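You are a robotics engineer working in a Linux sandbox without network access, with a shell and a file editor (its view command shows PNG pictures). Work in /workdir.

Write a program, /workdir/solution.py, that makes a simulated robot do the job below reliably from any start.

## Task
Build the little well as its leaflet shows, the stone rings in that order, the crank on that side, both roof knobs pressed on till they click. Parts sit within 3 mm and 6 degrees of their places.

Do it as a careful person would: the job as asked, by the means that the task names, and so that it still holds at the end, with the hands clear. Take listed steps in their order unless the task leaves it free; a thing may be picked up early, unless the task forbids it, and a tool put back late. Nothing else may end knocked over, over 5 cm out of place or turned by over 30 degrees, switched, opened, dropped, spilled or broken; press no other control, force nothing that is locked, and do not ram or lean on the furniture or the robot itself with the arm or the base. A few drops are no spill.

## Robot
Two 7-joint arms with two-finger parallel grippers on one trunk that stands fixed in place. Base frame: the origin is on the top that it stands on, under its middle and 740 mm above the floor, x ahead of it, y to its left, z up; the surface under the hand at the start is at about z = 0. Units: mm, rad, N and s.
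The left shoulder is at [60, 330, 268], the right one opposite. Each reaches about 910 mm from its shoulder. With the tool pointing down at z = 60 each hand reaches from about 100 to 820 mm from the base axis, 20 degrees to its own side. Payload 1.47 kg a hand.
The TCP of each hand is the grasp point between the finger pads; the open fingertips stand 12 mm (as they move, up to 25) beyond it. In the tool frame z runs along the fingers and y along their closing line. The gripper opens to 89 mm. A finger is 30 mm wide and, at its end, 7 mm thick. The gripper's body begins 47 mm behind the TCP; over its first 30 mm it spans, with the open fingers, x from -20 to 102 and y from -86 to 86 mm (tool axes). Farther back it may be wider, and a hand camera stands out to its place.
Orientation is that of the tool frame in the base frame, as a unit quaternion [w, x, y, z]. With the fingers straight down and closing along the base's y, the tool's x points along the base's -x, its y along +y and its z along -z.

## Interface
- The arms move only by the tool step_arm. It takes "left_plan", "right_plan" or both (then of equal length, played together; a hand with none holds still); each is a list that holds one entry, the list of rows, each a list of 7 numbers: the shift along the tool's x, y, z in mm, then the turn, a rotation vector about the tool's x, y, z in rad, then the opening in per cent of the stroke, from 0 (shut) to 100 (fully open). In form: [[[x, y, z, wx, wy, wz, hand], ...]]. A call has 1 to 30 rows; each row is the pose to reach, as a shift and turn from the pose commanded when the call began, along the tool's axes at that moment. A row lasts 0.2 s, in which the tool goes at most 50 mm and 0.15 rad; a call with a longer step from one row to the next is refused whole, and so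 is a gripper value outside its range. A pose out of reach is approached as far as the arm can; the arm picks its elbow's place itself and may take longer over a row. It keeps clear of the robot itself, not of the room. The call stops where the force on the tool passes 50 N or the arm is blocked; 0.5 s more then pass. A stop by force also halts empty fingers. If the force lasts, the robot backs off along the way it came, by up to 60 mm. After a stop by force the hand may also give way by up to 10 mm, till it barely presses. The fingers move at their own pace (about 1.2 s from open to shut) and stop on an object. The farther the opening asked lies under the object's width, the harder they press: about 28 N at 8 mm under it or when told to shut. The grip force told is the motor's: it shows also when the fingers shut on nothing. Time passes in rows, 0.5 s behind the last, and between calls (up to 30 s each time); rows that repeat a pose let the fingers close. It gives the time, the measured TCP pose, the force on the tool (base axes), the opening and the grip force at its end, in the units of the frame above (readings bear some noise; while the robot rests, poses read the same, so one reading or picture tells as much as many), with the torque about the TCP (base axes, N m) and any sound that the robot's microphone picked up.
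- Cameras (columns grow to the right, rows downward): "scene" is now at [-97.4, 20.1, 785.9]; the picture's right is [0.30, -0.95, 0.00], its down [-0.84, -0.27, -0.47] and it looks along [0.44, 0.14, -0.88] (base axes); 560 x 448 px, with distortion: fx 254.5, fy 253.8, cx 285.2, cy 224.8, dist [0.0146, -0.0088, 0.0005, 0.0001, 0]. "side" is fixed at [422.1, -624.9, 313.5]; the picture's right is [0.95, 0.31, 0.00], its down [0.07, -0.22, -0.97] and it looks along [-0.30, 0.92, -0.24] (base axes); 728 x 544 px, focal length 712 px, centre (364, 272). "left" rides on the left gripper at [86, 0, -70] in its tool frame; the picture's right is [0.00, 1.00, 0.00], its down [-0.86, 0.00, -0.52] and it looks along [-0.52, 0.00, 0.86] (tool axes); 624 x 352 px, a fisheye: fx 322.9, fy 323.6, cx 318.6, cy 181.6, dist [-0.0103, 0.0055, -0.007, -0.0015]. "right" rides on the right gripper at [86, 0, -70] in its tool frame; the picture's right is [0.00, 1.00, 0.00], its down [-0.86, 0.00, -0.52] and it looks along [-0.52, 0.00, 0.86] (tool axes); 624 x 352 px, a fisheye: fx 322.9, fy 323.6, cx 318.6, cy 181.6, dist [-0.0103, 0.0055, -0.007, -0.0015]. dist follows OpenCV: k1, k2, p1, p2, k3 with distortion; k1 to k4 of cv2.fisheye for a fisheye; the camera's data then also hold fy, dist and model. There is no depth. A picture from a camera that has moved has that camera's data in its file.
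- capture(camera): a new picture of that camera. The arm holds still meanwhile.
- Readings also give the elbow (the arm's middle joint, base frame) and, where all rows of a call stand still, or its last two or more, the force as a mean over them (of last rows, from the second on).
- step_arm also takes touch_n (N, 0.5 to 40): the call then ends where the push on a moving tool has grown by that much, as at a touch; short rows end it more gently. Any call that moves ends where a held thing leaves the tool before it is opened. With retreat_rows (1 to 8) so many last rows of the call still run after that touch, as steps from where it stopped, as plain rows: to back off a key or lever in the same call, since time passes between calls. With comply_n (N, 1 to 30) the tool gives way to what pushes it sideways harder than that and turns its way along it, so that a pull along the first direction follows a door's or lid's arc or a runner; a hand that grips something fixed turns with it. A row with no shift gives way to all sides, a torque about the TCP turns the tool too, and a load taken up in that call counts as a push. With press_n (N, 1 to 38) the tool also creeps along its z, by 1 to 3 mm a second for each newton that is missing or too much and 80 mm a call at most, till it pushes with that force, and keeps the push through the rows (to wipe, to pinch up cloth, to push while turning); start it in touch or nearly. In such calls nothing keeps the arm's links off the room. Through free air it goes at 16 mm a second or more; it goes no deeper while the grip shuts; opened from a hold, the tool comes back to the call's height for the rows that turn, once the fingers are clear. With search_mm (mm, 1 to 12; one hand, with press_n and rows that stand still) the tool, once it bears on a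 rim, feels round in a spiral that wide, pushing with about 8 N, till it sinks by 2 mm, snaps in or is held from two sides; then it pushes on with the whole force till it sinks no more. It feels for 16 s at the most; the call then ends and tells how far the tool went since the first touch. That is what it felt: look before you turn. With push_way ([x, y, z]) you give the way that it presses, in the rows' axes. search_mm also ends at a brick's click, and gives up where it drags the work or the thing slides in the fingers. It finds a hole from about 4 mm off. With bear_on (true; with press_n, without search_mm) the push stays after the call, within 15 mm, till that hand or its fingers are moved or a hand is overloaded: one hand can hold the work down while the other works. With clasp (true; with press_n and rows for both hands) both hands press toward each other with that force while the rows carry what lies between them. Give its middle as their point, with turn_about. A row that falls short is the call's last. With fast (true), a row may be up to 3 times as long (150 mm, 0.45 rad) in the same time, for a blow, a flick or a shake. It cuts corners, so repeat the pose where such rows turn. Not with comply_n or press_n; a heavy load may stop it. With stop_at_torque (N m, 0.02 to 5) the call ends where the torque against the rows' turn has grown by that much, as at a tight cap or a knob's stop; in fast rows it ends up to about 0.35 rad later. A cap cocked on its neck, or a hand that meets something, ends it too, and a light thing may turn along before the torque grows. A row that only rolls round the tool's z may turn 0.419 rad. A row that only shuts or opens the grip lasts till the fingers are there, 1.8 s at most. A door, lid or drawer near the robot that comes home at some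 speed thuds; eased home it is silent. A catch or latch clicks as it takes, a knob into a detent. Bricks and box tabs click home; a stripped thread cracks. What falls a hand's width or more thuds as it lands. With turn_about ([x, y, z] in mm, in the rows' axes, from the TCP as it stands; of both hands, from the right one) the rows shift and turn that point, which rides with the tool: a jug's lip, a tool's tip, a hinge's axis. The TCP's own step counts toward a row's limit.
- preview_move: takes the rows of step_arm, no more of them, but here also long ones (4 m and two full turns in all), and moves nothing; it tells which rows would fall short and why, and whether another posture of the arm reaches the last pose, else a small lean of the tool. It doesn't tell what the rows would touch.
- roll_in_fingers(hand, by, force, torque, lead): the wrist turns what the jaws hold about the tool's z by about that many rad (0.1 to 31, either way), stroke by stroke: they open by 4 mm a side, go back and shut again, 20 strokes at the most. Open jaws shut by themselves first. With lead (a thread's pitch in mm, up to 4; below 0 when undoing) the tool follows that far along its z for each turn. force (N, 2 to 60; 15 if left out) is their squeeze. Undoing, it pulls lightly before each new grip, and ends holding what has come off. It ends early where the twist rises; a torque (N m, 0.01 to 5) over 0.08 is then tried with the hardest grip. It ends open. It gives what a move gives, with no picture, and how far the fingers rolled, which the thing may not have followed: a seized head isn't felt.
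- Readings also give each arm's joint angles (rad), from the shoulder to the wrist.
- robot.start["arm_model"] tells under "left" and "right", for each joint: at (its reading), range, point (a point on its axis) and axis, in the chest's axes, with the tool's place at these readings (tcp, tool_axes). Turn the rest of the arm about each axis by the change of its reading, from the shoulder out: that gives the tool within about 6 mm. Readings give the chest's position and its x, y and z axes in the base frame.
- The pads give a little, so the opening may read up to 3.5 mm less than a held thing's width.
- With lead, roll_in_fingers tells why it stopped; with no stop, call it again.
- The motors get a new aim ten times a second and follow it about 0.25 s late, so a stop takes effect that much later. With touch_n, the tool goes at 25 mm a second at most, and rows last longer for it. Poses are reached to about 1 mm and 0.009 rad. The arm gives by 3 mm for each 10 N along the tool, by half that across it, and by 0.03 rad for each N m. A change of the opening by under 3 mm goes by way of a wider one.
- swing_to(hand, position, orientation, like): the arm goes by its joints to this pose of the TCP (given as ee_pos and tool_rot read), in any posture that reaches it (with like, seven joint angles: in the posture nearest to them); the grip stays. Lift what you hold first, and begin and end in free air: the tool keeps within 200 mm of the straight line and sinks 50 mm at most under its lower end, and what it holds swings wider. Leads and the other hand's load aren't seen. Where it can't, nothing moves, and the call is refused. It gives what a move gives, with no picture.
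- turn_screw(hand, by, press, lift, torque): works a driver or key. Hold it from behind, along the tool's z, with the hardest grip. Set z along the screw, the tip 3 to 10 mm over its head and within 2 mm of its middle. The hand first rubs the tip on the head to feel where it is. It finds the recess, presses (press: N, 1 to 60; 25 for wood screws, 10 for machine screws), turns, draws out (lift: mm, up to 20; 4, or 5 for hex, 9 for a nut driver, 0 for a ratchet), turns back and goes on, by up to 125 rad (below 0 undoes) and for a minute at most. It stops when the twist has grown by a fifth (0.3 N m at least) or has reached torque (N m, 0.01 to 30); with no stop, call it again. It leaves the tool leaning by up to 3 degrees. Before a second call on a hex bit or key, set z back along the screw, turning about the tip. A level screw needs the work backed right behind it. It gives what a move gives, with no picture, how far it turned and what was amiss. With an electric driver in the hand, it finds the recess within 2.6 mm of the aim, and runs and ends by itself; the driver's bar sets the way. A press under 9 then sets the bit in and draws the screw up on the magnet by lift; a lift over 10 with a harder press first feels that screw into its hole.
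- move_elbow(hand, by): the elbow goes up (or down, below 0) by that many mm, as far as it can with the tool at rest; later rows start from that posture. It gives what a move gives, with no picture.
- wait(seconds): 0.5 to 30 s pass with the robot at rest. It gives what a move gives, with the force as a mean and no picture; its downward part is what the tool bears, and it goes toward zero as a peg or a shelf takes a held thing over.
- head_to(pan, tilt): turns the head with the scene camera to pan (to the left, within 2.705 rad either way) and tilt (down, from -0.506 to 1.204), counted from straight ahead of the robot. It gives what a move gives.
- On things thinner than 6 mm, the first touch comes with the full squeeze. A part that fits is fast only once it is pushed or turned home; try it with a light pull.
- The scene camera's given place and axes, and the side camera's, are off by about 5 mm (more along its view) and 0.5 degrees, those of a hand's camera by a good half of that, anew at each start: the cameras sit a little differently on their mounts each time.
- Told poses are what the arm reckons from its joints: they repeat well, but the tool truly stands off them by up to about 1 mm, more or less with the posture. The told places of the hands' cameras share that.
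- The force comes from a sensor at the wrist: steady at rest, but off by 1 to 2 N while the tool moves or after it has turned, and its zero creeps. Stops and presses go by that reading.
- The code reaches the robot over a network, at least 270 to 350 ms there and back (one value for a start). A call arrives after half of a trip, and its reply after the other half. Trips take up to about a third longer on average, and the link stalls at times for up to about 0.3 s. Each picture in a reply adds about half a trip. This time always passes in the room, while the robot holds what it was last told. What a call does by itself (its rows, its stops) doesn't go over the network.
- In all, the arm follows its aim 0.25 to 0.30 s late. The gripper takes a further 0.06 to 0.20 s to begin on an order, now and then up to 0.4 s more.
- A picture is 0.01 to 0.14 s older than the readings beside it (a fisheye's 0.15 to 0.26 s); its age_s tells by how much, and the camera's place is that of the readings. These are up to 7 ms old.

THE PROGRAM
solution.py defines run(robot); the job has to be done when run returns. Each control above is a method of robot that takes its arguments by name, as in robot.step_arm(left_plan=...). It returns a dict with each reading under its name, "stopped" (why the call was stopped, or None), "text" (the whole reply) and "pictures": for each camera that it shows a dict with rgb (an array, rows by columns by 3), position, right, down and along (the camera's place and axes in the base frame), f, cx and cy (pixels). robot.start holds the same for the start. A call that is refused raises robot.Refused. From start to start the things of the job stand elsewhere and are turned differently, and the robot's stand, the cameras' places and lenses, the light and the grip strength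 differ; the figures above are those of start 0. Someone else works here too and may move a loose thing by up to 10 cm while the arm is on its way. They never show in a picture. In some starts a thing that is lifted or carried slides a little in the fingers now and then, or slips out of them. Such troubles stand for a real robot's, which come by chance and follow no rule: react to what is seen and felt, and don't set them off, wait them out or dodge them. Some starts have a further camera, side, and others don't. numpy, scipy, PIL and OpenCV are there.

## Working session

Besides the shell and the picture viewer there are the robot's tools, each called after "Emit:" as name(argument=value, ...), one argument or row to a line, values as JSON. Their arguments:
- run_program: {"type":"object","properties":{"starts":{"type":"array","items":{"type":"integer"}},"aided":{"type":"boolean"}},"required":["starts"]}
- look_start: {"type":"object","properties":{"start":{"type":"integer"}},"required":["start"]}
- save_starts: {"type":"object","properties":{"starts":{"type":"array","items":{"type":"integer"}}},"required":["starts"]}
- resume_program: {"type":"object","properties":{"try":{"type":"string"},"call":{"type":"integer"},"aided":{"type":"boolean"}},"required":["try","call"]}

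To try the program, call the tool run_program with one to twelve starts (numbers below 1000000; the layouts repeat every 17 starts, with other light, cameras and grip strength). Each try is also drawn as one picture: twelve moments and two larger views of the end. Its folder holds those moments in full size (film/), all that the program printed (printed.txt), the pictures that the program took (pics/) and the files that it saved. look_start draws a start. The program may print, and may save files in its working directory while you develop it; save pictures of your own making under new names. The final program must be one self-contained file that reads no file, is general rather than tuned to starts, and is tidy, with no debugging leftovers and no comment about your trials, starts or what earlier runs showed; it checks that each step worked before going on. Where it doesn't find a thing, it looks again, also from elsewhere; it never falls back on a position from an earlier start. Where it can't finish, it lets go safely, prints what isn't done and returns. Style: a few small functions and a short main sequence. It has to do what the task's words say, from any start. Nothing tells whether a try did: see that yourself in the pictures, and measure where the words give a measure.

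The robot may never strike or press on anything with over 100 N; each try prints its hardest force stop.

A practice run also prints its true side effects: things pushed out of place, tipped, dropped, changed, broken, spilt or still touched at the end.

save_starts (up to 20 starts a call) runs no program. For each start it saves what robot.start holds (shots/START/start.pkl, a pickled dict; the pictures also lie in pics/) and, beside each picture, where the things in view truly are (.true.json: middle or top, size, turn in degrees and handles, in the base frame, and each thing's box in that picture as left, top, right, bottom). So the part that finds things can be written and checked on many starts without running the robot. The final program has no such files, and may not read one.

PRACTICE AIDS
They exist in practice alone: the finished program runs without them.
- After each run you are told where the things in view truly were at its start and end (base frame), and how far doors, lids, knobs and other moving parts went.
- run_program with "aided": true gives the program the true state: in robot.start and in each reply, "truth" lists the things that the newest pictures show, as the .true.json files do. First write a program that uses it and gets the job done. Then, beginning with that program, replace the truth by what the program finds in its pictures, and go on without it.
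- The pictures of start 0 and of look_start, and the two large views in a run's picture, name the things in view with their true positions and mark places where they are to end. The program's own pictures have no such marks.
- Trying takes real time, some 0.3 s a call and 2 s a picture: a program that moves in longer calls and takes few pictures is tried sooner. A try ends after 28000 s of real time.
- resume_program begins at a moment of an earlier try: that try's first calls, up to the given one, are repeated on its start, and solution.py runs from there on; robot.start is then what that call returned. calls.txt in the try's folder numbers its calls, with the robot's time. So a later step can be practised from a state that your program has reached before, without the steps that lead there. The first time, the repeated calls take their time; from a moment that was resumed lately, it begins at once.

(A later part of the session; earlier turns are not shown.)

```bash
cd /workdir && cat src/00* src/10_geometry.py src/20_parts.py
```

```text
"""Builds the little well that its leaflet shows.

The hand camera is calibrated on the well's base, the leaflet is read, and each part is found by
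fitting its shape to the edges in the pictures. A part is looked at again before it is gripped, in
the fingers and in its place. Lengths are in mm, angles in degrees (joints in rad), poses are 4 x 4.
"""
import itertools
import re
from collections import namedtuple

import cv2
import numpy as np
from numpy.linalg import inv, norm
from scipy.optimize import least_squares
from scipy.spatial.transform import Rotation
# ---------------------------------------------------------------- poses and solids

def shift(x=0.0, y=0.0, z=0.0):
    pose = np.eye(4)
    pose[:3, 3] = x, y, z
    return pose


def turn(x=0.0, y=0.0, z=0.0):
    """The pose turned by a rotation vector in degrees."""
    pose = np.eye(4)
    pose[:3, :3] = cv2.Rodrigues(np.radians([x, y, z], dtype=float))[0]
    return pose


def twist(six):
    return shift(*six[:3]) @ turn(*six[3:])


def untwist(pose):
    return np.r_[pose[:3, 3], Rotation.from_matrix(pose[:3, :3]).as_rotvec(degrees=True)]


def moved(pose, points):
    return np.asarray(points, float) @ pose[:3, :3].T + pose[:3, 3]


def spot(pose):
    return pose[:3, 3]


def heading(pose):
    return np.degrees(np.arctan2(pose[1, 0], pose[0, 0]))


def is_upright(pose):
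    return pose[2, 2] > 0.7


def unit(vectors):
    return vectors / (norm(vectors, axis=-1, keepdims=True) + 1e-9)


def grid(*axes):
    return np.stack(np.meshgrid(*axes, indexing="ij"), -1)


def dots(x, y, z):
    return grid(x, y, z).reshape(-1, 3).astype(float)


Solid = namedtuple("Solid", "kind pose half")  # a flat one is only an outline, as of a hole


def box(x, y, z, pose=np.eye(4)):
    """A block given by its ranges along x, y and z."""
    ends = np.array([x, y, z], float)
    return Solid("box", pose @ shift(*ends.mean(1)), np.ptp(ends, axis=1) / 2)


def rod(radius, z, pose=np.eye(4)):
    return Solid("rod", pose @ shift(z=np.mean(z)), np.array([radius, radius, np.ptp(z) / 2]))


def ball(radius, middle):
    return Solid("ball", shift(*middle), np.full(3, float(radius)))


def square(half, z, pose=np.eye(4)):
    return box((-half, half), (-half, half), z, pose)


def placed(pose, solids):
    return [solid._replace(pose=pose @ solid.pose) for solid in solids]


def local(solid, points):
    return (points - solid.pose[:3, 3]) @ solid.pose[:3, :3]


def distance(solids, points):
    """How far each point is from the nearest solid; below zero inside."""
    nearest = np.full(points.shape[:-1], 1e4)
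    for solid in solids:
        p = np.abs(local(solid, points))
        if solid.kind == "ball":
            over = norm(p, axis=-1, keepdims=True) - solid.half[0]
        elif solid.kind == "rod":
            over = np.stack([norm(p[..., :2], axis=-1), p[..., 2]], -1) - solid.half[1:]
        else:
            over = p - solid.half
        nearest = np.minimum(nearest, norm(np.maximum(over, 0), axis=-1) + np.minimum(over.max(-1), 0))
    return nearest


def hidden(solids, points, eye, swell=-0.25):
    """Which points the solids hide from the eye."""
    result = np.zeros(len(points), bool)
    for solid in solids:
        if solid.half[2] == 0:
            continue
        p, half = local(solid, points), solid.half + swell
        d = local(solid, eye) - p + 1e-9
        ends = np.stack([(-half - p) / d, (half - p) / d])
        first, last = np.maximum(ends.min(0).max(1), 0), np.minimum(ends.max(0).min(1), 1)
        if solid.kind != "box":
            n = 2 if solid.kind == "rod" else 3
            a, b = (d[:, :n] ** 2).sum(1), (p * d)[:, :n].sum(1)
            root = np.sqrt(np.maximum(b * b - a * ((p[:, :n] ** 2).sum(1) - half[0] ** 2), 0))
            first, last = np.maximum(first, (-b - root) / a), np.minimum(last, (-b + root) / a)
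        result |= first < last
    return result


def curves(solid, eye, step):
    """The edges and contours of a solid as seen from the eye: runs of points in its own frame."""
    def line(a, b):
        return np.linspace(a, b, int(norm(np.subtract(a, b)) / step) + 3)

    def circle(middle, u, v):
        t = np.linspace(0, 2 * np.pi, int(2 * np.pi * norm(u) / step) + 9)[:, None]
        return middle + np.cos(t) * u + np.sin(t) * v

    r, _, h = solid.half
    if solid.kind == "ball":
        u = unit(np.cross(eye, [0.6, 0.8, 0.001]))
        return [circle(0, r * u, r * unit(np.cross(eye, u)))]
    levels = {h, -h}
    if solid.kind == "box":
        corners = list(itertools.product((r, -r), (solid.half[1], -solid.half[1]), levels))
        return [line(a, b) for a, b in itertools.combinations(corners, 2) if np.not_equal(a, b).sum() == 1]
    runs = [circle([0, 0, z], np.array([r, 0, 0]), np.array([0, r, 0])) for z in levels]
    if h and norm(eye[:2]) > r:
        for t in np.arctan2(eye[1], eye[0]) + np.array([1, -1]) * np.arccos(r / norm(eye[:2])):
            runs.append(line([r * np.cos(t), r * np.sin(t), -h], [r * np.cos(t), r * np.sin(t), h]))
    return runs


def outline(solids, eye, step):
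    """Points along all edges and contours, with the way each runs."""
    runs = [moved(solid.pose, run) for solid in solids for run in curves(solid, local(solid, eye), step)]
    return (np.concatenate([(run[1:] + run[:-1]) / 2 for run in runs]),
            unit(np.concatenate([run[1:] - run[:-1] for run in runs])))


def skin(solids, step):
    """Points spread over the solids' edges and round their sides."""
    return np.vstack([outline(solids, eye, step)[0] for eye in 1e4 * np.eye(3)[1:]])


def dropped(shape, pose, solids):
    """The pose in which a shape comes to rest straight below, on the table or on low solids."""
    points, middle = skin(placed(pose, shape), 6), spot(pose @ shape[0].pose)
    levels = np.arange(72)[:, None]
    ground = (levels * (distance(solids, points * (1, 1, 0) + levels[..., None] * (0, 0, 1)) < 1.2)).max(0)
    if not ground.any() and points[:, 2].min() > -1:
        return pose
    slopes = dots(*2 * [np.linspace(-0.7, 0.7, 71)], [0])
    rises = (ground - points[:, 2] - slopes @ (points - middle).T).max(1)
    best = np.argmin(rises + norm(slopes, axis=1))
    about_y, about_x, _ = np.degrees(np.arcsin(slopes[best]))
    return shift(*middle + (0, 0, rises[best])) @ turn(about_x, -about_y) @ shift(*-middle) @ pose
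# ---------------------------------------------------------------- the kit and the robot as solids

# A paint is a tint and its spread; a tint is log brightness, red over green and green over blue against the table.
PAINTS = {"wood": ((-0.43, 0.2, 0.16), (0.5, 0.07, 0.11)), "brass": ((-0.46, 0.2, 0.44), (0.5, 0.07, 0.17)),
          "green": ((-0.58, -0.07, 0.03), (0.3, 0.04, 0.06)), "slate": ((-0.85, 0.01, -0.13), (0.3, 0.05, 0.07)),
          "red": ((-0.47, 0.23, -0.02), (0.5, 0.07, 0.07)), "tin": ((-0.85, -0.02, -0.11), (0.4, 0.05, 0.08)),
          "grey": ((-0.35, 0, -0.03), (0.35, 0.04, 0.04)), "cream": ((-0.28, 0.04, 0.05), (0.35, 0.04, 0.04)),
          "print": ((-0.66, -0.02, -0.05), (0.3, 0.06, 0.08))}

# The probes are points that show the paint; after a turn by the period about z the part looks the same.
# If it can fall over, it then lies as the pose says.
Kind = namedtuple("Kind", "shape paint probes period pinch lying", defaults=[None, None])
# The fingers close on this width, along y turned by one of the yaws, at one of the points (the first is the one
# to build with); their tips reach so deep past that point.
Pinch = namedtuple("Pinch", "width points depth yaws", defaults=[(0,)])
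ANY_YAW = range(0, 180, 15)


def ring(paint, radius):
    probes = np.array([spot(turn(z=angle) @ shift(22.7, 0, 12)) for angle in range(0, 360, 30)])
    return Kind([rod(radius, (0.8, 12)), rod(19.3, (12, 12))], paint, probes, 0, Pinch(2 * radius, [(0, 0, 6)], 4, ANY_YAW))


ALONG_X = turn(y=90)
SHAFT, SEAT = shift(0, 8.2, 14), shift(-44.9, -32.2, 14)
SOCKETS = [shift(-52, 20, 14), shift(52, 20, 14)]
NESTS = [shift(-30, 0, 5), shift(30, 0, 5)]
SHEET = shift(z=6) @ turn(x=60)
AXLE = shift(z=8) @ turn(x=-17)
KINDS = {
    "base": Kind([box((-77.9, 77.9), (-55.7, 55.7), (0, 12.5)), rod(18.3, (0, 46), SHAFT), rod(15.2, (46, 46), SHAFT),
                  rod(14.3, (0, 5.6), SEAT), rod(11.3, (5.6, 5.6), SEAT),
                  *(square(10.3, (0, 18.1), socket) for socket in SOCKETS),
                  *(square(6.4, (18.1, 18.1), socket) for socket in SOCKETS)],
                 "green", dots((-70, -20, 25, 70), (-48, -10, 48), [12]), 360),
    "leaflet": Kind([box((-210, 210), (0, 300), (-2, 0), SHEET), box((78.5, 169.5), (11, 77.5), (0, 0), SHEET),
                     *(box((-201, 201), (7.5, top), (0, 0), SHEET) for top in (94.5, 182, 269.5)),
                     *(box(u, (95, 269), (0, 0), SHEET) for u in ((-101, 0), (0, 101)))],
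                    "print", moved(SHEET, dots((85, 110, 135, 160), (18, 40), [0])), 360),
    "block": Kind([box((-50, 50), (-18, 18), (0, 5)), *(square(17, (0, 18), nest) for nest in NESTS)],
                  "wood", dots((-42, -18, 18, 42), (-12, 12), [23]), 180),
    "grey ring": ring("grey", 26.7),
    "cream ring": ring("cream", 26.7),
    "red ring": ring("red", 28.7),
    "pail": Kind([rod(9.9, (0.5, 22.2)), rod(8.35, (22.2, 22.2)),
                  *(rod(0.65, (-3.5, 3.5), shift(z=22.5) @ turn(y=angle) @ shift(z=9.25) @ ALONG_X) for angle in (-66, -22, 22, 66))],
                 "tin", dots((-3, 3), (-4.5, 4.5), [22]), 180,
                 Pinch(20, [(0, 0, 16)], 6, (0, 20, -20, 40, -40)), shift(z=9.6) @ ALONG_X),
    "post": Kind([square(5.9, (0, 111.7)), rod(2.95, (111.7, 156.5)), box((-4, 4), (-18.4, -6), (74.5, 78.5)),
                  *(box((-4, 4), y, (78.5, 87.2)) for y in ((-18.4, -15.4), (-7.9, -6)))],
                 "wood", dots([0], [0], range(30, 110, 10)), 360,
                 Pinch(12, dots([0], [0], (102, 58, 30)), 10, (0, 90)), shift(z=6) @ ALONG_X @ turn(z=-90)),
    "windlass": Kind(placed(AXLE, [rod(7.9, (-44, 44), ALONG_X), rod(2.9, (-59, 68.4), ALONG_X), rod(8.6, (-12.8, 12.8), ALONG_X),
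                                   box((65, 67.6), (0, 20.2), (-2, 2)), rod(2.6, (67.6, 82.3), shift(y=18) @ ALONG_X)]),
                     "wood", dots((-40, -30, -20, 20, 30, 40), [0], [8]), 360, Pinch(16, dots((0, 28, -28), [0], [8]), 6)),
    "beam": Kind([box((-64, 64), (-8, 8), (0, 10)), *(rod(4.15, (10, 10), shift(x)) for x in (-52, 52))],
                 "wood", dots((-60, -40, -20, 0, 20, 40, 60), [0], [10]), 180, Pinch(16, dots((0, 28, -28, 54, -54), [0], [5]), 3)),
    "roof": Kind([box((-70, 70), (-7, 7), (9, 37)), *(rod(4.15, (37, 37), shift(x)) for x in (-52, 52)),
                  *(box((-70, 70), (0, 42), (-2, 0), turn(z=way) @ shift(0, 7, 27) @ turn(x=-35.5)) for way in (0, 180))],
                 "slate", dots((-60, -20, 20, 60), (-28, 28), [12]), 180, Pinch(14, dots((0, 25, -25), [0], [33]), 4.5)),
    "knob": Kind([rod(6.7, (0.5, 6.8)), ball(7.1, (0, 0, 10.8))], "brass", dots((-2, 2), (-2, 2), [9]), 0,
                 Pinch(15, [(0, 0, 10.4)], 7.4, ANY_YAW), shift(z=7.1) @ ALONG_X),
}
BRACKET_PROBES = np.vstack([dots((-2.5, 0, 2.5), (-10, -13.5), [77]), dots((-2.5, 2.5), [-17], (78, 82, 85.5))])
TABLE = [box((-500, 1500), (-1500, 1500), (-50, 0))]

# The arm stretched upward, from its foot with y outward: link, the ends of a capsule and its radius.
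LINKS = [(1, (0, 0, 170), (0, 10, 267), 50), (2, (0, -70, 267), (0, -70, 365), 52),
         (2, (0, 0, 365), (0, 0, 440), 48), (3, (0, 0, 440), (40, -10, 560), 52),
         (4, (52, 75, 560), (-15, 75, 660), 48), (4, (-25, 0, 660), (-25, 0, 740), 45),
         (5, (-25, 0, 800), (-25, -55, 903), 40), (6, (-25, 10, 903), (-101, 0, 903), 44),
         (6, (-101, 0, 940), (-101, 0, 1010), 43)]
HEAD_POLE = [rod(47, (0, 80)), box((-95, 70), (-27, 27), (80, 104)),
             rod(20, (0, 800), pose=shift(-2, 0, 104) @ turn(y=-14.3))]
# The robot refuses to bring these spheres, which ride on the tool, nearer to the arm's column.
GUARD = np.array([(-5, 49, -6, 41), (-5, -49, -6, 41), (0, 75, -54, 32), (0, -75, -54, 32), (-41, 0, -87, 38), (110, 0, -113, 41)])
DOWN = turn(y=180)
FULLY_OPEN = 88.8


def fingertip(opening):
    """How far the fingertips stand beyond the TCP."""
    return np.sqrt(55 ** 2 - (opening / 2 - 8.9) ** 2) - 30


def fingers(opening):
    tip, gap = fingertip(opening), opening / 2
    return [solid for side in (np.eye(4), turn(z=180)) for solid in placed(side, [
        box((-15, 15), (gap, gap + 7), (tip - 9, tip)), box((-15, 15), (gap, gap + 13), (-70, tip - 8)),
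        box((-15, 15), (gap, gap + 45), (-80, tip - 45))])]


def hand_spheres(opening):
    """The gripper with its camera as rows of x, y, z and radius in the tool frame."""
    tip, gap = fingertip(opening), opening / 2
    finger = [(x, gap + 3.5, tip - 3.5, 3.5) for x in (-11, -4, 4, 11)]
    finger += [(x, gap + y, tip, 0) for x in (-15, 15) for y in (0, 7)]
    finger += [(x, gap + 6.5, tip - back, 6.5) for x in (-9, 0, 9) for back in (14, 24, 34, 44)]
    finger += [(x, gap + 20, tip - 55, 10) for x in (-6, 6)]
    finger += [(x, 42 + 0.41 * opening, -45 - 0.29 * opening, 11) for x in (-5, 5)]
    finger += [(0, 30, -74, 26), (0, 28, -105, 32), (0, 8, -74, 26), (-47, 8, -92, 18), (88, 4, -80, 21)]
    return np.vstack([finger, np.multiply(finger, (1, -1, 1, 1)), [(60, 0, -104, 10), (0, 0, -135, 43)]])
```

```bash
cd /workdir && cat src/30_sight.py
```

```text
# ---------------------------------------------------------------- pictures and fitting shapes to them

def camera_pose(picture):
    return np.vstack([np.column_stack([picture[key] for key in ("right", "down", "along", "position")]), (0, 0, 0, 1)])


class View:
    """A picture from an arm's fisheye camera, with the tool's pose and what the arm itself hides."""

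    def __init__(self, picture, arm):
        self.told = camera_pose(picture)
        self.focus = np.array([picture["f"], picture["fy"]])
        self.middle = np.array([picture["cx"], picture["cy"]])
        self.bend = np.r_[1, picture["dist"]][::-1]
        self.arm, self.tool = arm, arm.pose
        self.screens = placed(arm.pose, fingers(arm.opening)) + arm.solids(range(1, 4))
        self.rgb = cv2.GaussianBlur(picture["rgb"].astype(np.float32), (0, 0), 0.7)
        level = cv2.GaussianBlur(self.rgb, (0, 0), 4) + 0.15 * np.median(self.rgb)
        self.slopes = [cv2.Sobel(self.rgb, -1, dx, 1 - dx, scale=1 / 8) / level for dx in (1, 0)]
        self.noise = float(np.median(norm(self.slopes[0], axis=-1)))
        tint = np.log(self.rgb + 1) @ np.float32([[1 / 3, 1, 0], [1 / 3, -1, 1], [1 / 3, 0, -1]])
        self.tint = tint - np.median(tint[tint[..., 0] > np.percentile(tint[..., 0], 30)], 0)

    @property
    def camera(self):
        return self.told @ self.arm.mount_error

    def project(self, points, camera=None):
        """The pixels of points; those outside the lens's field get one far outside the picture."""
        p = moved(inv(self.camera if camera is None else camera), points)
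        off = norm(p[..., :2], axis=-1) + 1e-9
        angle = np.arctan2(off, p[..., 2])
        r = np.where(angle < 1.03, angle * np.polyval(self.bend, angle ** 2), 9)
        return p[..., :2] * (r / off)[..., None] * self.focus + self.middle

    def frames(self, pixels, rim=3):
        return ((pixels > rim) & (pixels < np.array(self.rgb.shape[1::-1]) - 1 - rim)).all(-1)

    def sees(self, points, screens=()):
        flat = points.reshape(-1, 3)
        clear = ~hidden([*self.screens, *screens], flat, spot(self.camera), 1.0)
        return (self.frames(self.project(flat)) & clear).reshape(points.shape[:-1])

    def tints(self, points):
        return sample(self.tint, self.project(points)[None])[0]


def sample(image, pixels):
    pixels = pixels.astype(np.float32)
    return cv2.remap(image, pixels[..., 0], pixels[..., 1], cv2.INTER_LINEAR, borderMode=cv2.BORDER_REPLICATE)


class Edges:
    """The visible edges of solids in one view, and the picture's edges across each of them."""
    STEP = 0.5

    def __init__(self, solids, view, screens):
        self.view, eye = view, spot(view.camera)
        points, ways = outline(solids, eye, max(1.0, norm(eye - spot(solids[0].pose)) / 120))
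        seen = view.sees(points, screens) & ~hidden(solids, points, eye) & (points[:, 2] > 1.5)
        self.share = seen.sum() / max(1, (~hidden(solids, points, eye) & (points[:, 2] > 1.5)).sum())
        self.points, self.pixels = points[seen], view.project(points[seen])
        self.along = unit(view.project(self.points + 0.2 * ways[seen]) - self.pixels)
        self.across = self.along @ [[0, 1], [-1, 0]]

    def offsets(self, motion=np.eye(4), camera=None):
        """How many pixels each edge moves across itself with this motion of the solids."""
        return ((self.view.project(moved(motion, self.points), camera) - self.pixels) * self.across).sum(1)

    def peaks(self, span):
        """Offsets across the edges, and the strength (0 to 1) of each picture edge that runs alike."""
        steps = np.arange(-np.ceil(span) - 1, np.ceil(span) + 1.1, self.STEP)
        line = self.pixels[:, None] + steps[:, None] * self.across[:, None]
        slope = np.stack([sum(sample(part, line + k * self.along[:, None]) for k in (-1.2, 0, 1.2)) / 3
                          for part in self.view.slopes], -1)
        across = norm((slope * self.across[:, None, None]).sum(-1), axis=-1)
        along = norm((slope * self.along[:, None, None]).sum(-1), axis=-1)
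        before, at, after = across[:, :-2], across[:, 1:-1], across[:, 2:]
        clean = np.maximum(at - along[:, 1:-1] - self.view.noise, 0)
        strength = (at > before) & (at >= after)
        exact = steps[1:-1] + self.STEP / 2 * (before - after) / np.minimum(before - 2 * at + after, -1e-9)
        return exact, strength * clean / (clean + self.view.noise + 0.012)

    def nearest(self, span):
        """The offset of the picture edge that belongs to each edge, and how sure that is."""
        offsets, strength = self.peaks(span)
        merit = strength * np.exp(-(offsets / span) ** 2)
        best = np.arange(len(merit)), merit.argmax(1)
        return np.clip(offsets[best], -2 * span, 2 * span), merit[best]


Fit = namedtuple("Fit", "pose score seen")
NOTHING = Fit(None, 0.0, 0.0)


def fit(shape, pose, views, reach, screens=(), axes=None, search=True):
    """Moves a shape onto the pictures' edges, by up to reach: three shifts and turns along the axes."""
    reach = np.array(reach, float)
    free = np.flatnonzero(reach)
    pivot = shift(*spot(pose)) if axes is None else axes
    total = np.zeros(6)

    def motion(six):
        return pivot @ twist(six) @ inv(pivot)

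    def look():
        every = [Edges(placed(motion(total) @ pose, shape), view, screens) for view in views]
        every = [edges for edges in every if len(edges.points) > 5]
        back = inv(motion(total))
        return every, [np.stack([edges.offsets(motion(total + 0.1 * np.eye(6)[k]) @ back) * 10 for k in free], 1)
                       for edges in every]

    dice = np.random.default_rng(0)
    for share in (1, 0.3) if search else ():
        every, rates = look()
        if not every:
            return Fit(pose, 0.0, 0.0)
        trials = dice.uniform(-1, 1, (2000, len(free))) * reach[free] * share
        merit = 0
        for edges, rate in zip(every, rates):
            offsets = trials @ rate.T
            strength = edges.peaks(min(np.abs(offsets).max(), 40))[1]
            blur = max(0.7, 0.2 * offsets.std()) / Edges.STEP
            strength = cv2.GaussianBlur(strength, (2 * int(3 * blur) + 1, 1), blur) * 2.5 * blur
            columns = np.rint(offsets / Edges.STEP + strength.shape[1] // 2).astype(int)
            merit += np.minimum(strength, 1)[np.arange(len(rate)), columns.clip(0, strength.shape[1] - 1)].sum(1)
        total[free] += trials[np.argmax(merit)]
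    for span in (2.5, 1.8, 1.2, 1.2):
        every, rates = look()
        if not every:
            return Fit(pose, 0.0, 0.0)
        offsets, merit = np.hstack([edges.nearest(span) for edges in every])
        rate, prior = np.vstack(rates), 6 / reach[free] ** 2
        total[free] += np.linalg.solve((rate.T * merit) @ rate + np.diag(prior),
                                       rate.T @ (merit * offsets) - prior * total[free])
    return Fit(motion(total) @ pose, float(merit.mean()), float(sum(edges.share for edges in every)))


def calibrate(arm, shape, pose, views):
    """Works out how the arm's camera truly sits from views of a shape on the table; gives the shape's pose."""
    spread = np.array([5, 5, 5, 0.3, 0.3, 0.3, 50, 50, 0.2, 0.4, 0.4, 10])
    for reach in (12, 2):
        seen = [fit(shape, pose, [view], (reach, reach, reach, 1, 1, 3)).pose for view in views]
        every = [Edges(placed(at, shape), view, ()) for at, view in zip(seen, views)]
        level = shift(*spot(pose)[:2]) @ turn(z=heading(pose))

        def misses(x):
            return np.hstack([edges.offsets(level @ twist(x[6:]) @ inv(at), edges.view.told @ twist(x[:6]))
                              * 12 / np.sqrt(len(edges.points)) for at, edges in zip(seen, every)] + [x / spread])

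        found = least_squares(misses, np.zeros(12)).x
        arm.mount_error, pose = twist(found[:6]), level @ twist(found[6:])
    return pose


def likeness(paint, tints):
    middle, spread = PAINTS[paint]
    return np.exp(-(((tints - middle) / spread) ** 2).sum(-1) / 2)


def paint_match(kind, pose, views, screens):
    """How well the pictures show the kind's paint where the part would be, from 0 to 1."""
    probes = moved(pose, kind.probes)
    tints = np.vstack([view.tints(probes)[view.sees(probes, screens)] for view in views])
    return likeness(kind.paint, tints).sum() / (len(tints) + 0.5)


class Plan:
    """A piece of the table seen from above, put together from views for any height."""
    CELL = 2

    def __init__(self, views, middle, half, screens):
        self.views, self.screens, self.layers = views, screens, {}
        self.cells = grid(*(np.arange(m - h, m + h, self.CELL) for m, h in zip(middle, half)), [0])[:, :, 0]

    def layer(self, height):
        """For each view what it sees and its tints; and the edges of all, as vectors of twice their angle."""
        if height not in self.layers:
            points, seen, tints, edges = self.cells + (0, 0, height), [], [], 0
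            for view in self.views:
                coarse = np.float32(view.sees(points[::3, ::3], self.screens))
                seen.append(cv2.resize(cv2.erode(coarse, None), points.shape[1::-1]))
                pixels = view.project(points)
                tints.append(sample(view.tint, pixels))
                across, down = (sample(slope, pixels) for slope in view.slopes)
                u, v = (np.gradient(pixels, axis=axis).astype(np.float32) for axis in (0, 1))
                slope = across * (u[..., :1] + 1j * v[..., :1]) + down * (u[..., 1:] + 1j * v[..., 1:])
                strength = np.maximum(np.sqrt((across ** 2 + down ** 2).sum(-1)) - view.noise, 0)
                way = (slope ** 2).sum(-1)
                edges += seen[-1] * way / (abs(way) + 1e-9) * strength / (strength + view.noise + 0.012)
            shares = np.array(seen) / (sum(seen) + 0.3)
            edges = np.stack([edges.real, edges.imag], -1) / (sum(seen) + 0.3)[..., None]
            self.layers[height] = shares, np.array(tints), cv2.GaussianBlur(edges, (0, 0), 0.7).view(np.complex64)[..., 0]
        return self.layers[height]

    def read(self, maps, points, spots):
        """The values of maps (one for each point) at the points, when these are set down at each spot."""
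        cells = spots[:, None] + np.rint(points[:, :2] / self.CELL).astype(int)
        cells = cells.clip(0, np.array(self.cells.shape[:2]) - 1)
        return np.stack([one[cells[:, k, 0], cells[:, k, 1]] for k, one in enumerate(maps)], 1)

    def guesses(self, kind, rest, yaws, count=6):
        """Poses in which a part that rests like this may lie, the likeliest first."""
        solids, probes, above = placed(rest, kind.shape), moved(rest, kind.probes), np.array([0, 0, 1e4])
        points, ways = outline(solids, above, 1)
        keep = np.flatnonzero(~hidden(solids, points, above) & (abs(ways[:, 2]) < 0.9) & (points[:, 2] < 70))
        keep = keep[::len(keep) // 80 + 1]
        points, ways = points[keep], unit(ways[keep, :2]) @ (1, 1j)
        edges = [self.layer(5 * round(z / 5))[2] for z in points[:, 2]]
        shares, tints, _ = self.layer(5 * round(probes[:, 2].mean() / 5))
        paint = (shares * likeness(kind.paint, tints)).sum(0)
        painted, found = np.argwhere(paint > 0.25), []
        for yaw in yaws:
            turned = moved(turn(z=yaw), probes)
            spots = painted - np.rint(turned[len(turned) // 2, :2] / self.CELL).astype(int)
            match = self.read([paint] * len(probes), turned, spots).mean(1)
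            spots, match = spots[match > 0.25], match[match > 0.25]
            wanted = -(ways * np.exp(1j * np.radians(yaw))) ** 2
            merit = (self.read(edges, moved(turn(z=yaw), points), spots) * wanted.conj()).real.mean(1) * np.sqrt(match)
            found += [(merit[k], *(self.cells[0, 0, :2] + spots[k] * self.CELL), yaw) for k in np.argsort(-merit)[:400]]
        poses = []
        for _, x, y, yaw in sorted(found, reverse=True):
            pose = shift(x, y) @ turn(z=yaw) @ rest
            if all(np.abs(moved(pose, kind.probes) - moved(other, kind.probes)).max() > 12 for other in poses):
                poses.append(pose)
                if len(poses) == count:
                    break
        return poses


def settle(kind, pose, views, screens, reach=4):
    """Fits a part to the views; the score also counts its paint, and is nil where little of it is seen."""
    probes = moved(pose, kind.probes)
    middle = probes.mean(0)
    askew = not any(np.allclose(pose[2], rest[2], atol=0.02) for rest in (np.eye(4), kind.lying) if rest is not None)
    askew &= np.ptp(probes[:, 2]) < 60 or pose[2, 2] < 0.99
    spin = np.clip(100 / (1 + norm((probes - middle)[:, :2], axis=1).max()), 4, 20) * bool(kind.period or not is_upright(pose))
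    found = fit(kind.shape, pose, views, (reach, reach, 2 * askew, 4 * askew, 4 * askew, spin), screens, shift(*middle))
    paint = paint_match(kind, found.pose, views, screens)
    return found._replace(score=found.score * np.sqrt(paint) * min(1, found.seen / 0.6))


def bracket_signs(pose, view, screens):
    """How much speaks for a post's bracket in this pose; below zero where it should show and doesn't."""
    shape = placed(pose, KINDS["post"].shape)
    edges, probes = Edges(shape[2:], view, [*shape[:2], *screens]), moved(pose, BRACKET_PROBES)
    paint = (likeness("brass", view.tints(probes)) - 0.2) * view.sees(probes, [*shape[:2], *screens])
    return paint.mean() + ((edges.nearest(1.5)[1].mean() - 0.25) * edges.share if len(edges.points) > 5 else 0)


def bail_signs(pose, view, screens):
    """The same for a pail's bail: a thin line, which can't be told where the rim is behind it."""
    arc = np.array([spot(shift(z=22.5) @ turn(y=angle) @ shift(z=9.25)) for angle in range(-72, 73, 4)])
    eye, pixels = spot(inv(pose) @ view.camera), view.project(moved(pose, arc))
    across = unit(np.gradient(pixels, axis=0)) @ [[0, 1], [-1, 0]] * view.focus / norm(eye)
    light = sample(view.tint[..., 0], pixels + np.add.outer((0, 1.4, -1.4), (-0.4, 0, 0.4)).reshape(9, 1, 1) * across)
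    over = light[:3] - light[3:].reshape(2, 3, -1)
    line = np.maximum(over.min(0), -over.max(0)).max(0).clip(0)
    behind = arc + (eye - arc) * (22.2 - arc[:, 2:]) / (eye[2] - arc[:, 2:])
    counts = np.clip(abs(norm(behind[:, :2], axis=1) - 9.1) - 1, 0, 1) * view.sees(moved(pose, arc), screens)
    return ((line / (line + 0.1) - 0.3) * counts).mean()


def faced(name, pose, views, screens):
    """Turns a post or a standing pail about its axis to where the views show its bracket or bail."""
    if name == "post":
        signs, yaws = bracket_signs, (0, 90, 180, 270)
    elif name == "pail" and is_upright(pose):
        signs, yaws = bail_signs, range(-90, 90, 2)
    else:
        return pose
    return max((pose @ turn(z=yaw) for yaw in yaws), key=lambda turned: sum(signs(turned, view, screens) for view in views))


def table_edge(view, beyond):
    """The strength and y of the longest step from light to dark that runs along x, beyond a given y."""
    cells = grid(spot(view.camera)[0] + np.arange(-200, 200, 8), np.arange(beyond, beyond + 500), [0])[:, :, 0]
    light = np.where(view.sees(cells), sample(view.tint[..., 0], view.project(cells)), np.nan)
    drop = np.sort(np.nan_to_num(light[:, :-6] - light[:, 6:], nan=-1), 0)[-24:].mean(0, where=np.arange(24)[:, None] < 8)
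    return drop.max(), beyond + 3 + drop.argmax()
```

```bash
cd /workdir && cat src/40_arm.py src/50_room.py
```

```text
# ---------------------------------------------------------------- an arm

class Trouble(Exception):
    """A step didn't work out; it may be tried anew."""


def wrap(angle):
    return (angle + np.pi) % (2 * np.pi) - np.pi


class Arm:
    """Kinematics, clear paths and the moves of one arm. The room gives the solids to keep clear of."""

    def __init__(self, robot, name, room):
        self.robot, self.name, self.room = robot, name, room
        self.reply = robot.start
        self.grip, self.aim = self.opening, self.pose
        self.mount_error = np.eye(4)
        self.carry(None, None)
        self.sounds = []
        model = robot.start["arm_model"][name]
        chest = shift(*robot.start["chest position"])
        chest[:3, :3] = np.transpose(robot.start["chest axes"])
        # Near the end of a rolling joint's range the arm would swing its elbow about by itself.
        self.limits = np.array(model["range"]) + np.outer([0.13, 0, 0.13, 0, 0.13, 0, 0.13], (1, -1))
        self.axes, self.pivots = unit(model["axis"] @ chest[:3, :3].T), moved(chest, model["point"])
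        tool = shift(*model["tcp"])
        tool[:3, :3] = np.transpose(model["tool_axes"])
        upright = self.links(-np.array(model["at"]))
        self.flange = upright[7] @ chest @ tool
        self.axes = np.array([link[:3, :3] @ axis for link, axis in zip(upright, self.axes)])
        self.pivots = np.array([moved(link, pivot) for link, pivot in zip(upright, self.pivots)])
        self.foot = self.pivots[0] * (1, 1, 0)
        outward = np.array([1, np.sign(self.foot[1]), 1])
        self.spheres = np.array([(link, *(self.foot + outward * point), radius)
                                 for link, a, b, radius in LINKS for point in np.linspace(a, b, 3)])
        self.column = [rod(64, (0, 14), shift(*self.foot)), rod(50, (0, 200), shift(*self.foot)),
                       box((-105, 0), (-35, 35), (0, 70), shift(*self.foot))]
        self.mount = inv(self.pose) @ camera_pose(robot.start["pictures"][name])

    def reading(self, key):
        return np.array(self.reply[f"{self.name}_{key}"], float)

    @property
    def pose(self):
        pose = shift(*self.reading("ee_pos"))
        pose[:3, :3] = Rotation.from_quat(np.roll(self.reading("tool_rot"), -1)).as_matrix()
        return pose

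    @property
    def joints(self):
        return self.reading("joint angles")

    @property
    def opening(self):
        return float(self.reading("gripper_width"))

    @property
    def hand(self):
        """The gripper and its load as spheres in the tool's frame."""
        return np.vstack([hand_spheres(self.grip), self.load])

    def carry(self, part, held):
        """Notes which part the fingers hold, and its pose in the tool's frame."""
        self.part, self.held, self.load = part, held, np.zeros((0, 4))
        if part:
            points = np.unique(np.rint(outline(placed(held, part.kind.shape), spot(self.mount), 16)[0] / 3), axis=0) * 3
            self.load, part.pose = np.column_stack([points, np.full(len(points), 2)]), None

    def leftmost(self):
        """The greatest y that the arm takes up."""
        return max((self.body(self.joints)[:, 1] + self.spheres[:, 4]).max(),
                   (moved(self.pose, self.hand[:, :3])[:, 1] + self.hand[:, 3]).max())

    def links(self, joints):
        """How each link has moved at these joint angles (of any number of postures)."""
        turns = Rotation.from_rotvec((joints[..., None] * self.axes).reshape(-1, 3)).as_matrix()
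        steps = np.tile(np.eye(4), (*joints.shape, 1, 1))
        steps[..., :3, :3] = turns.reshape(*joints.shape, 3, 3)
        steps[..., :3, 3] = self.pivots - (steps[..., :3, :3] @ self.pivots[..., None])[..., 0]
        links = [np.broadcast_to(np.eye(4), (*joints.shape[:-1], 4, 4))]
        for k in range(7):
            links.append(links[-1] @ steps[..., k, :, :])
        return np.stack(links, -3)

    def tools(self, joints):
        return self.links(joints)[..., 7, :, :] @ self.flange

    def converge(self, joints, poses, rounds=14):
        """The nearest postures that reach the poses, and by how much they miss."""
        for _ in range(rounds):
            links = self.links(joints)
            tools = links[:, 7] @ self.flange
            axes = (links[:, :7, :3, :3] @ self.axes[..., None])[..., 0]
            pivots = (links[:, :7, :3, :3] @ self.pivots[..., None])[..., 0] + links[:, :7, :3, 3]
            rates = np.concatenate([np.cross(axes, tools[:, None, :3, 3] - pivots) / 300, axes], -1)
            turns = Rotation.from_matrix(poses[:, :3, :3] @ tools[:, :3, :3].swapaxes(1, 2)).as_rotvec()
            miss = np.concatenate([(poses - tools)[:, :3, 3] / 300, turns], -1)
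            step = (rates @ np.linalg.solve(rates.swapaxes(1, 2) @ rates + 1e-3 * np.eye(6), miss[..., None]))[..., 0]
            joints = joints + step / np.maximum(1, 2 * np.abs(step).max(1, keepdims=True))
        return joints, 300 * norm(miss, axis=1)

    def body(self, joints):
        """The middles of the links' spheres."""
        links = self.links(joints)[..., self.spheres[:, 0].astype(int), :, :]
        return (links[..., :3, :3] @ self.spheres[:, 1:4, None])[..., 0] + links[..., :3, 3]

    def solids(self, links):
        """The column and these links, as they stand."""
        return self.column + [ball(radius, middle) for middle, (link, *_, radius) in zip(self.body(self.joints), self.spheres)
                              if link in links]

    def link_room(self, joints, solids):
        """How far the arm keeps from the solids and, with the hand, from itself."""
        link, radius, body = self.spheres[:, 0], self.spheres[:, 4], self.body(joints)
        room = (distance(solids, body[:, link > 1]) - radius[link > 1]).min(1)
        hand = hand_spheres(self.grip)
        hand, tools = hand[hand[:, 3] > 10], self.tools(joints)
        guard = self.hand_room(tools, GUARD, [rod(52, (0, 300), shift(*self.foot))])
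        outer = np.concatenate([body[:, link > 4], hand[:, :3] @ tools[:, :3, :3].swapaxes(1, 2) + tools[:, None, :3, 3]], 1)
        sizes = np.r_[radius[link > 4], hand[:, 3]]
        apart = norm(outer[:, :, None] - body[:, None, link < 4], axis=-1) - sizes[:, None] - radius[link < 4]
        return np.min([room, guard, apart.min((1, 2)), (distance(self.column, outer) - sizes).min(1)], 0)

    @staticmethod
    def hand_room(tools, spheres, solids):
        """How far spheres that ride on the tool keep from the solids at each of its poses."""
        points = spheres[:, :3] @ tools[:, :3, :3].swapaxes(1, 2) + tools[:, None, :3, 3]
        return (distance(solids, points) - spheres[:, 3]).min(1)

    def postures(self, poses):
        """A good posture for each pose, and its cost: infinite where there is none."""
        poses, swivels = np.array(poses), np.array([-2, -1.4, -0.9, -0.5, -0.2, 0, 0.2, 0.5, 0.9, 1.4, 2])
        wrists = poses[:, :3, 3] - 200 * poses[:, :3, 2] - self.foot
        reach = np.clip(norm(wrists[:, :2], axis=1) / 700, 0.3, 0.9)[:, None]
        seeds = np.zeros((len(poses), len(swivels), 7))
        seeds[..., 0], seeds[..., 2] = np.arctan2(wrists[:, 1], wrists[:, 0])[:, None] - swivels, swivels
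        seeds[..., 1], seeds[..., 3], seeds[..., 5] = 2.2 * reach - 1.4, 3.6 - 2.4 * reach, 1.2
        seeds[..., ::2] *= self.axes[::2, 2]
        seeds, goals = seeds.reshape(-1, 7), np.repeat(poses, len(swivels), 0)
        twisted = self.tools(seeds)[:, :3, :3].swapaxes(1, 2) @ goals[:, :3, :3]
        seeds[:, 6] = self.axes[6, 2] * np.arctan2(twisted[:, 1, 0] - twisted[:, 0, 1], twisted[:, 0, 0] + twisted[:, 1, 1])
        joints, miss = self.converge(seeds, goals)
        joints[:, ::2] = wrap(joints[:, ::2])
        spare = np.minimum(joints - self.limits[:, 0], self.limits[:, 1] - joints)
        room = self.link_room(joints, self.room.fixed())
        cost = (np.abs(joints - self.joints) @ [2, 2, 2, 2, 1, 1, 0.6] + 2 * joints[:, 4] ** 2 + joints[:, 2] ** 2
                + 150 * (np.maximum(0.35 - spare, 0) ** 2).sum(1) + (np.maximum(55 - room, 0) / 9) ** 2)
        cost[(miss > 1) | (spare.min(1) < 0.04) | (room < 12) | (joints[:, 3] < 0.55)] = np.inf
        best = np.arange(len(poses)) * len(swivels) + cost.reshape(len(poses), -1).argmin(1)
        return joints[best], cost[best]

    def follow(self, joints, poses, margin=10):
        """Whether the arm can go along a row of poses from a posture."""
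        for pose in poses:
            joints, miss = self.converge(joints[-1:], pose[None], 4)
            if miss[0] > 2 or (np.abs(joints[0] - self.limits.mean(1)) > np.ptp(self.limits, axis=1) / 2 - 0.01).any():
                return False
            if self.link_room(joints, self.room.fixed())[0] < margin:
                return False
        return True

    def swing_is_clear(self, a, b):
        """Whether the joints can go straight from a to b; an end that is tight itself allows as much."""
        joints = np.linspace(a, b, int(np.abs(b - a).max() / 0.03) + 3)
        tools, solids = self.tools(joints), self.room.solids()
        rooms = {24: self.link_room(joints, self.room.fixed()), 14: self.hand_room(tools, self.hand, solids + self.column)}
        ramp = np.minimum(np.arange(len(joints)), 12)
        return all((room >= np.minimum(np.minimum(room[0] + ramp, room[-1] + ramp[::-1]) - 1.5, margin)).all()
                   for margin, room in rooms.items())

    def route(self, goal):
        """Postures that lead to the goal posture without touching anything, or None."""
        start, ends = self.joints, self.tools(np.array([self.joints, goal]))
        if self.swing_is_clear(start, goal):
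            return [goal]
        between = self.tools((start + goal) / 2)
        rises = (25, 60, 110, 170, 240)
        offers = [shift(dx, dy, dz) @ pose for dz in rises for pose in (*ends, between)
                  for dx, dy in ((0, 0), (60, -50), (-40, -70))]
        offers += [shift(*(self.foot + (300, dy, dz))) @ turn(z=yaw) @ DOWN
                   for dy in (-150, 0) for dz in (260, 380) for yaw in (90, 180, 270)]
        joints, cost = self.postures(offers)
        joints = joints[np.isfinite(cost)]
        solids = self.room.solids() + self.column
        joints = joints[self.hand_room(self.tools(joints), self.hand, solids) > 12]
        nodes = [start, *joints, goal]
        places = self.tools(np.array(nodes))[:, :3, 3]
        lengths = norm(np.array(nodes)[:, None] - nodes, axis=-1) + norm(places[:, None] - places, axis=-1) / 150 + 0.5
        known = {}
        for count in (1, 2, 3):
            chains = [(0, *middle, len(nodes) - 1) for middle in itertools.permutations(range(1, len(nodes) - 1), count)]
            for chain in sorted(chains, key=lambda chain: lengths[chain[:-1], chain[1:]].sum()):
                legs = sorted(zip(chain, chain[1:]), key=lambda leg: (known.get(leg, True), leg not in known))
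                for leg in legs:
                    if leg not in known and len(known) < 400:
                        known[leg] = self.swing_is_clear(nodes[leg[0]], nodes[leg[1]])
                    if not known.get(leg):
                        break
                else:
                    return [nodes[k] for k in chain[1:]]
        return None

    def call(self, control, aim, **arguments):
        """Runs a control that leads to the aim, and returns why it was stopped, if it was."""
        try:
            self.reply = getattr(self.robot, control)(**arguments)
        except self.robot.Refused as refusal:
            raise Trouble(f"the robot refused a move: {refusal}") from None
        miss = untwist(inv(aim) @ self.pose)
        self.aim = aim if norm(miss[:3]) < 1.5 and norm(miss[3:]) < 1 and not self.reply["stopped"] else self.pose
        self.sounds += re.findall(r"snap|click|pop", " ".join(re.findall(r"heard:.*", self.reply["text"])))
        if self.part and self.opening < self.part.kind.pinch.width - 6:
            raise Trouble(f"the {self.part.name} slipped out of the fingers")
        return self.reply["stopped"]

    def swing(self, route):
        for joints in route:
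            pose = self.tools(joints)
            quaternion = np.roll(Rotation.from_matrix(pose[:3, :3]).as_quat(), 1)
            stop = self.call("swing_to", pose, hand=self.name, position=spot(pose).tolist(),
                             orientation=quaternion.tolist(), like=joints.tolist())
            if stop or np.abs(self.joints - joints).max() > 0.8:
                raise Trouble(f"a swing went astray: {stop}")

    def travel(self, poses, costs=0, then=None):
        """Swings to the best of the poses that can be reached and returns its index, or None if there is none.

        then gives for each pose one that the tool must be able to go on to in a straight line."""
        poses = np.array(poses)
        clear = np.flatnonzero(self.hand_room(poses, self.hand, self.room.solids() + self.column) > 3)
        if len(clear):
            joints, cost = self.postures(poses[clear])
            cost += (costs + np.zeros(len(poses)))[clear]
            routes = 0
            for k in np.argsort(cost)[:np.isfinite(cost).sum()]:
                if then is None or self.follow(joints[k:k + 1], straight(poses[clear[k]], then[clear[k]], 20)):
                    route, routes = self.route(joints[k]), routes + 1
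                    if route:
                        self.swing(route)
                        return clear[k]
                    if routes == 4:
                        break
        return None

    def step(self, poses, **options):
        sixes = [untwist(inv(self.aim) @ pose) for pose in poses]
        rows = [[*six[:3].tolist(), *np.radians(six[3:]).tolist(), 100 * min(self.grip / FULLY_OPEN, 1)] for six in sixes]
        stop = self.call("step_arm", poses[-1], **{f"{self.name}_plan": [rows]}, **options)
        if not stop and norm(spot(self.pose) - spot(poses[-1])) > 5:
            raise Trouble("a move fell short")
        return stop

    def move(self, pose, stride=25):
        """Goes straight to a near pose."""
        stop = self.step(straight(self.aim, pose, stride))
        if stop:
            raise Trouble(f"a move was stopped: {stop}")

    def feel(self, pose, stride, force):
        """Goes straight to a near pose unless it meets this force; tells whether it did."""
        return bool(self.step(straight(self.aim, pose, stride), touch_n=force))

    def can_move(self, pose):
        """Whether the straight way to a near pose is clear."""
        poses = straight(self.aim, pose, 15)
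        return (self.hand_room(np.array(poses), self.hand, self.room.solids() + self.column).min() > 5
                and self.follow(self.joints[None], poses, 22))

        self.grip = opening
        return self.step([self.aim])

    def look(self):
        return View(self.robot.capture(camera=self.name)["pictures"][self.name], self)

    def view_poses(self, target, ways, distances):
        """Tool poses whose camera looks at the target along one of the ways, in any roll."""
        poses = []
        for way, far, roll in itertools.product(ways, distances, range(0, 360, 30)):
            camera = shift(*(target - far * way))
            camera[:3, :3] = Rotation.align_vectors([way], [[0, 0, 1]])[0].as_matrix()
            poses.append(camera @ turn(z=roll) @ inv(self.mount))
        return np.array(poses)


def straight(a, b, stride):
    """Up to 30 poses from a (left out) to b, about a stride and at most 7 degrees apart."""
    six = untwist(inv(a) @ b)
    count = min(int(max(norm(six[:3]) / stride, norm(six[3:]) / 7)) + 1, 30)
    return [a @ twist(six * k / count) for k in range(1, count + 1)]
# ---------------------------------------------------------------- finding things

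SURE = 0.24  # a fit that scores less isn't believed


class Thing:
    """A thing of the kit. Its riders are the parts that stand in it or on it.

    Once it has been handled it may have fallen, and its haunts are the poses above the table that it may be in."""

    def __init__(self, name, pose=None):
        self.name, self.kind, self.pose, self.riders, self.haunts = name, KINDS[name], pose, [], []

    @property
    def solids(self):
        return [] if self.pose is None else placed(self.pose, self.kind.shape)

    @property
    def laden(self):
        """Its kind, with the riders as part of the shape."""
        if not self.riders:
            return self.kind
        more = placed(inv(self.pose), [solid for rider in self.riders for solid in rider.solids])
        return self.kind._replace(shape=self.kind.shape + more, period=360)

    def move_to(self, pose):
        for rider in self.riders:
            rider.pose = pose @ inv(self.pose) @ rider.pose
        self.pose = pose


class Room:
    """What is known of the place. Things not known are taken to be no higher than the clutter."""

    def __init__(self):
        self.wall, self.wall_strength, self.clutter = 2000, 0.12, 275
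        self.base, self.leaflet, self.block = Thing("base"), Thing("leaflet"), Thing("block")
        self.idle_arm, self.parts, self.views = [], [], []
        self.ghosts, self.shunned = [], []

    @property
    def posts(self):
        """The posts that stand on the base, by the number of their socket."""
        return {int(spot(inv(self.base.pose) @ part.pose)[0] > 0): part for part in self.base.riders if part.name == "post"}

    @property
    def loose(self):
        return [part for part in self.parts if part not in self.base.riders]

    def fixed(self):
        wall = box((-500, 1500), (self.wall, self.wall + 500), (0, 1500))
        return [wall, *HEAD_POLE, *self.idle_arm, *self.leaflet.solids[:1]]

    def things(self, but=()):
        return [solid for thing in (self.base, self.block, *self.parts) if thing not in but for solid in thing.solids]

    def floor(self):
        return placed(shift(z=self.clutter), TABLE)

    def solids(self):
        return self.fixed() + self.things() + self.floor() + self.ghosts

    def note(self, view):
        """Keeps a view of the table, and takes the wall to stand just behind the table's edge in it."""
        self.views.append(view)
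        strength, edge = table_edge(view, int(spot(view.camera)[1]) + 30)
        if strength > self.wall_strength:
            self.wall, self.wall_strength = edge + 5, strength

    def search(self, thing, views, middle, half, decoys=(), yaws=None):
        """The best fit for a thing within half of the middle, apart from the other things."""
        kind, others = thing.laden, self.things([thing, *thing.riders])
        others += self.leaflet.solids[:1] if thing is not self.leaflet else []
        alike = [solid for other in (self.block, *self.parts) if other is not thing and other.kind.paint == kind.paint
                 for solid in other.solids]
        plan = Plan(views, middle[:2], half, [*HEAD_POLE, *decoys, *(alike if thing.haunts else others)])
        guesses = plan.guesses(thing.kind, np.eye(4), yaws or range(0, kind.period or 1, 5))
        if thing.haunts:
            guesses += [] if kind.lying is None else plan.guesses(kind, kind.lying, range(0, 360, 5), 10)
            guesses = [landed(kind, pose, views[-1], others) for pose in guesses] + thing.haunts
        fits = [settle(kind, pose, views, HEAD_POLE + others, 6 if thing.haunts else 4) for pose in guesses]
        fits = [found for found in fits if np.median(distance([*others, *decoys], moved(found.pose, kind.probes))) > 2]
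        return max(fits, key=lambda found: found.score, default=NOTHING)


def landed(kind, pose, view, solids):
    """Where a part rests on the solids that, in the view, seems to lie on the table in this pose."""
    middle = spot(pose @ kind.shape[0].pose)
    rise = spot(dropped(kind.shape, pose, solids) @ kind.shape[0].pose)[2] - middle[2]
    sight = spot(view.camera) - middle
    return dropped(kind.shape, shift(*sight[:2] * rise / sight[2]) @ pose, solids)


def look_down(arm, target, distances, turned=0, lean=0):
    """Takes a picture round a spot from above, with its long side about along y unless turned."""
    ways = [moved(turn(z=around) @ turn(y=lean + more), (0, 0, -1)) for around in range(0, 360, 60) for more in (0, 15)]
    poses = arm.view_poses(np.array(target), np.unique(np.round(ways, 6), axis=0), distances)
    cameras = turn(z=turned) @ poses @ arm.mount
    if arm.travel(poses, 100 * (1 + cameras[:, 2, 2]) + 10 * (1 + poses[:, 2, 2]) + 8 * abs(cameras[:, 0, 0])) is None:
        return []
    arm.room.note(arm.look())
    return arm.room.views[-1:]


def park(arm, room):
    arm.travel([shift(*(arm.foot + (270, -50, 350))) @ turn(z=yaw) @ DOWN for yaw in range(-60, 61, 30)])
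    room.idle_arm = arm.solids(range(1, 8)) + [ball(110, moved(arm.pose, (20, 0, -70)))]


def find_base(arm, room):
    start = spot(arm.pose)[1] - 100
    for x, dy in itertools.product((280, 480, 150), (0, -250, 250, -500)):
        views = look_down(arm, (x, start + dy, 0), (400, 440))
        found = room.search(room.base, views, (x, start + dy), (300, 450)) if views else NOTHING
        if found.score > SURE:
            room.base.pose = found.pose
            return
    raise Trouble("didn't find the base")


def find_leaflet(arm, room):
    x, y, _ = spot(room.base.pose)
    for dy in (0, 150, -150, 300, -300):
        look_down(arm, (x + 200, y + dy, 0), (400, 440))
        found = room.search(room.leaflet, room.views, (x + 280, y), (160, 500), yaws=range(-110, -69))
        if found.score > SURE:
            room.leaflet.pose, room.clutter = found.pose, 170
            return
    raise Trouble("didn't find the leaflet")


def find(arm, room, thing, around):
    """Finds a thing in the views so far, or else in new ones, first from over a spot. What isn't sure is looked at closely."""
    x, y, _ = spot(room.base.pose)
    lookouts = [(x + dx, y + dy) for dx in (-130, 130) for dy in (-190, 0, 190)]
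    lookouts = [around[:2], around[:2], *sorted(lookouts, key=lambda at: norm(at - around[:2]))]
    room.ghosts = [solid for pose in thing.haunts for solid in placed(pose, thing.kind.shape)]
    views = room.views[-6:]
    for lap in range(2):
        decoys = []
        for k, at in enumerate(lookouts):
            found = room.search(thing, views, (x, y), np.array([300, 320]) + 12 * k, decoys) if views else NOTHING
            if SURE / 2 < found.score and (found.score < SURE or thing.haunts):
                hunch = moved(found.pose, thing.kind.probes).mean(0)
                log('hunch', thing.name, k, found.score, untwist(found.pose))
                views = look_down(arm, hunch, (190, 230, 280), 45)
                found = room.search(thing, views, hunch, (150, 150), decoys) if views else NOTHING
                decoys.append(ball(12, hunch))
            log('find', thing.name, k, found.score, None if found.pose is None else untwist(found.pose))
            if found.score > SURE:
                room.ghosts = []
                return thing.move_to(faced(thing.name, found.pose, views, room.things([thing])))
            views = look_down(arm, (*at, 0), (270, 310), 90 * ((k + lap) % 2), 25 * (k == 1))
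    raise Trouble(f"didn't find the {thing.name}")


def find_posts(room):
    """Finds which way the two posts stand in their block."""
    block = room.block
    block.pose = settle(block.kind, block.pose, room.views, (), 8).pose
    block.riders = [Thing("post", faced("post", block.pose @ nest, room.views, block.solids)) for nest in NESTS]
    room.parts = list(block.riders)


def calibrate_on_base(arm, room):
    views = []
    for yaw in (90, 180, 270):
        offers = list(itertools.product((0, -20, 20), (115, 145, 185)))
        poses = [shift(*spot(room.base.pose)[:2], z) @ turn(z=yaw + more) @ DOWN for more, z in offers]
        if arm.travel(poses, [abs(more) / 4 + z / 4 for more, z in offers]) is not None:
            views.append(arm.look())
    if len(views) < 2:
        raise Trouble("couldn't get a close look at the base")
    room.base.pose = calibrate(arm, room.base.kind.shape, room.base.pose, views)


def survey(arm, room):
    """Finds the base, the leaflet and all parts, and calibrates the hand's camera."""
    find_base(arm, room)
    find_leaflet(arm, room)
    x, y, _ = spot(room.base.pose)
    for dx, dy in ((110, 170), (-110, 170), (-130, -150), (110, -150)):
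        look_down(arm, (x + dx, y + dy, 0), (300, 340))
    find(arm, room, room.block, np.array([x, y + 150]))
    find_posts(room)
    room.clutter = 55
    calibrate_on_base(arm, room)
    find_posts(room)
    for name in ("roof", "beam", "windlass", "red ring", "cream ring", "grey ring", "grey ring", "knob", "knob", "pail"):
        room.parts.append(Thing(name))
        find(arm, room, room.parts[-1], np.array([x - 100, y + 100]))
```

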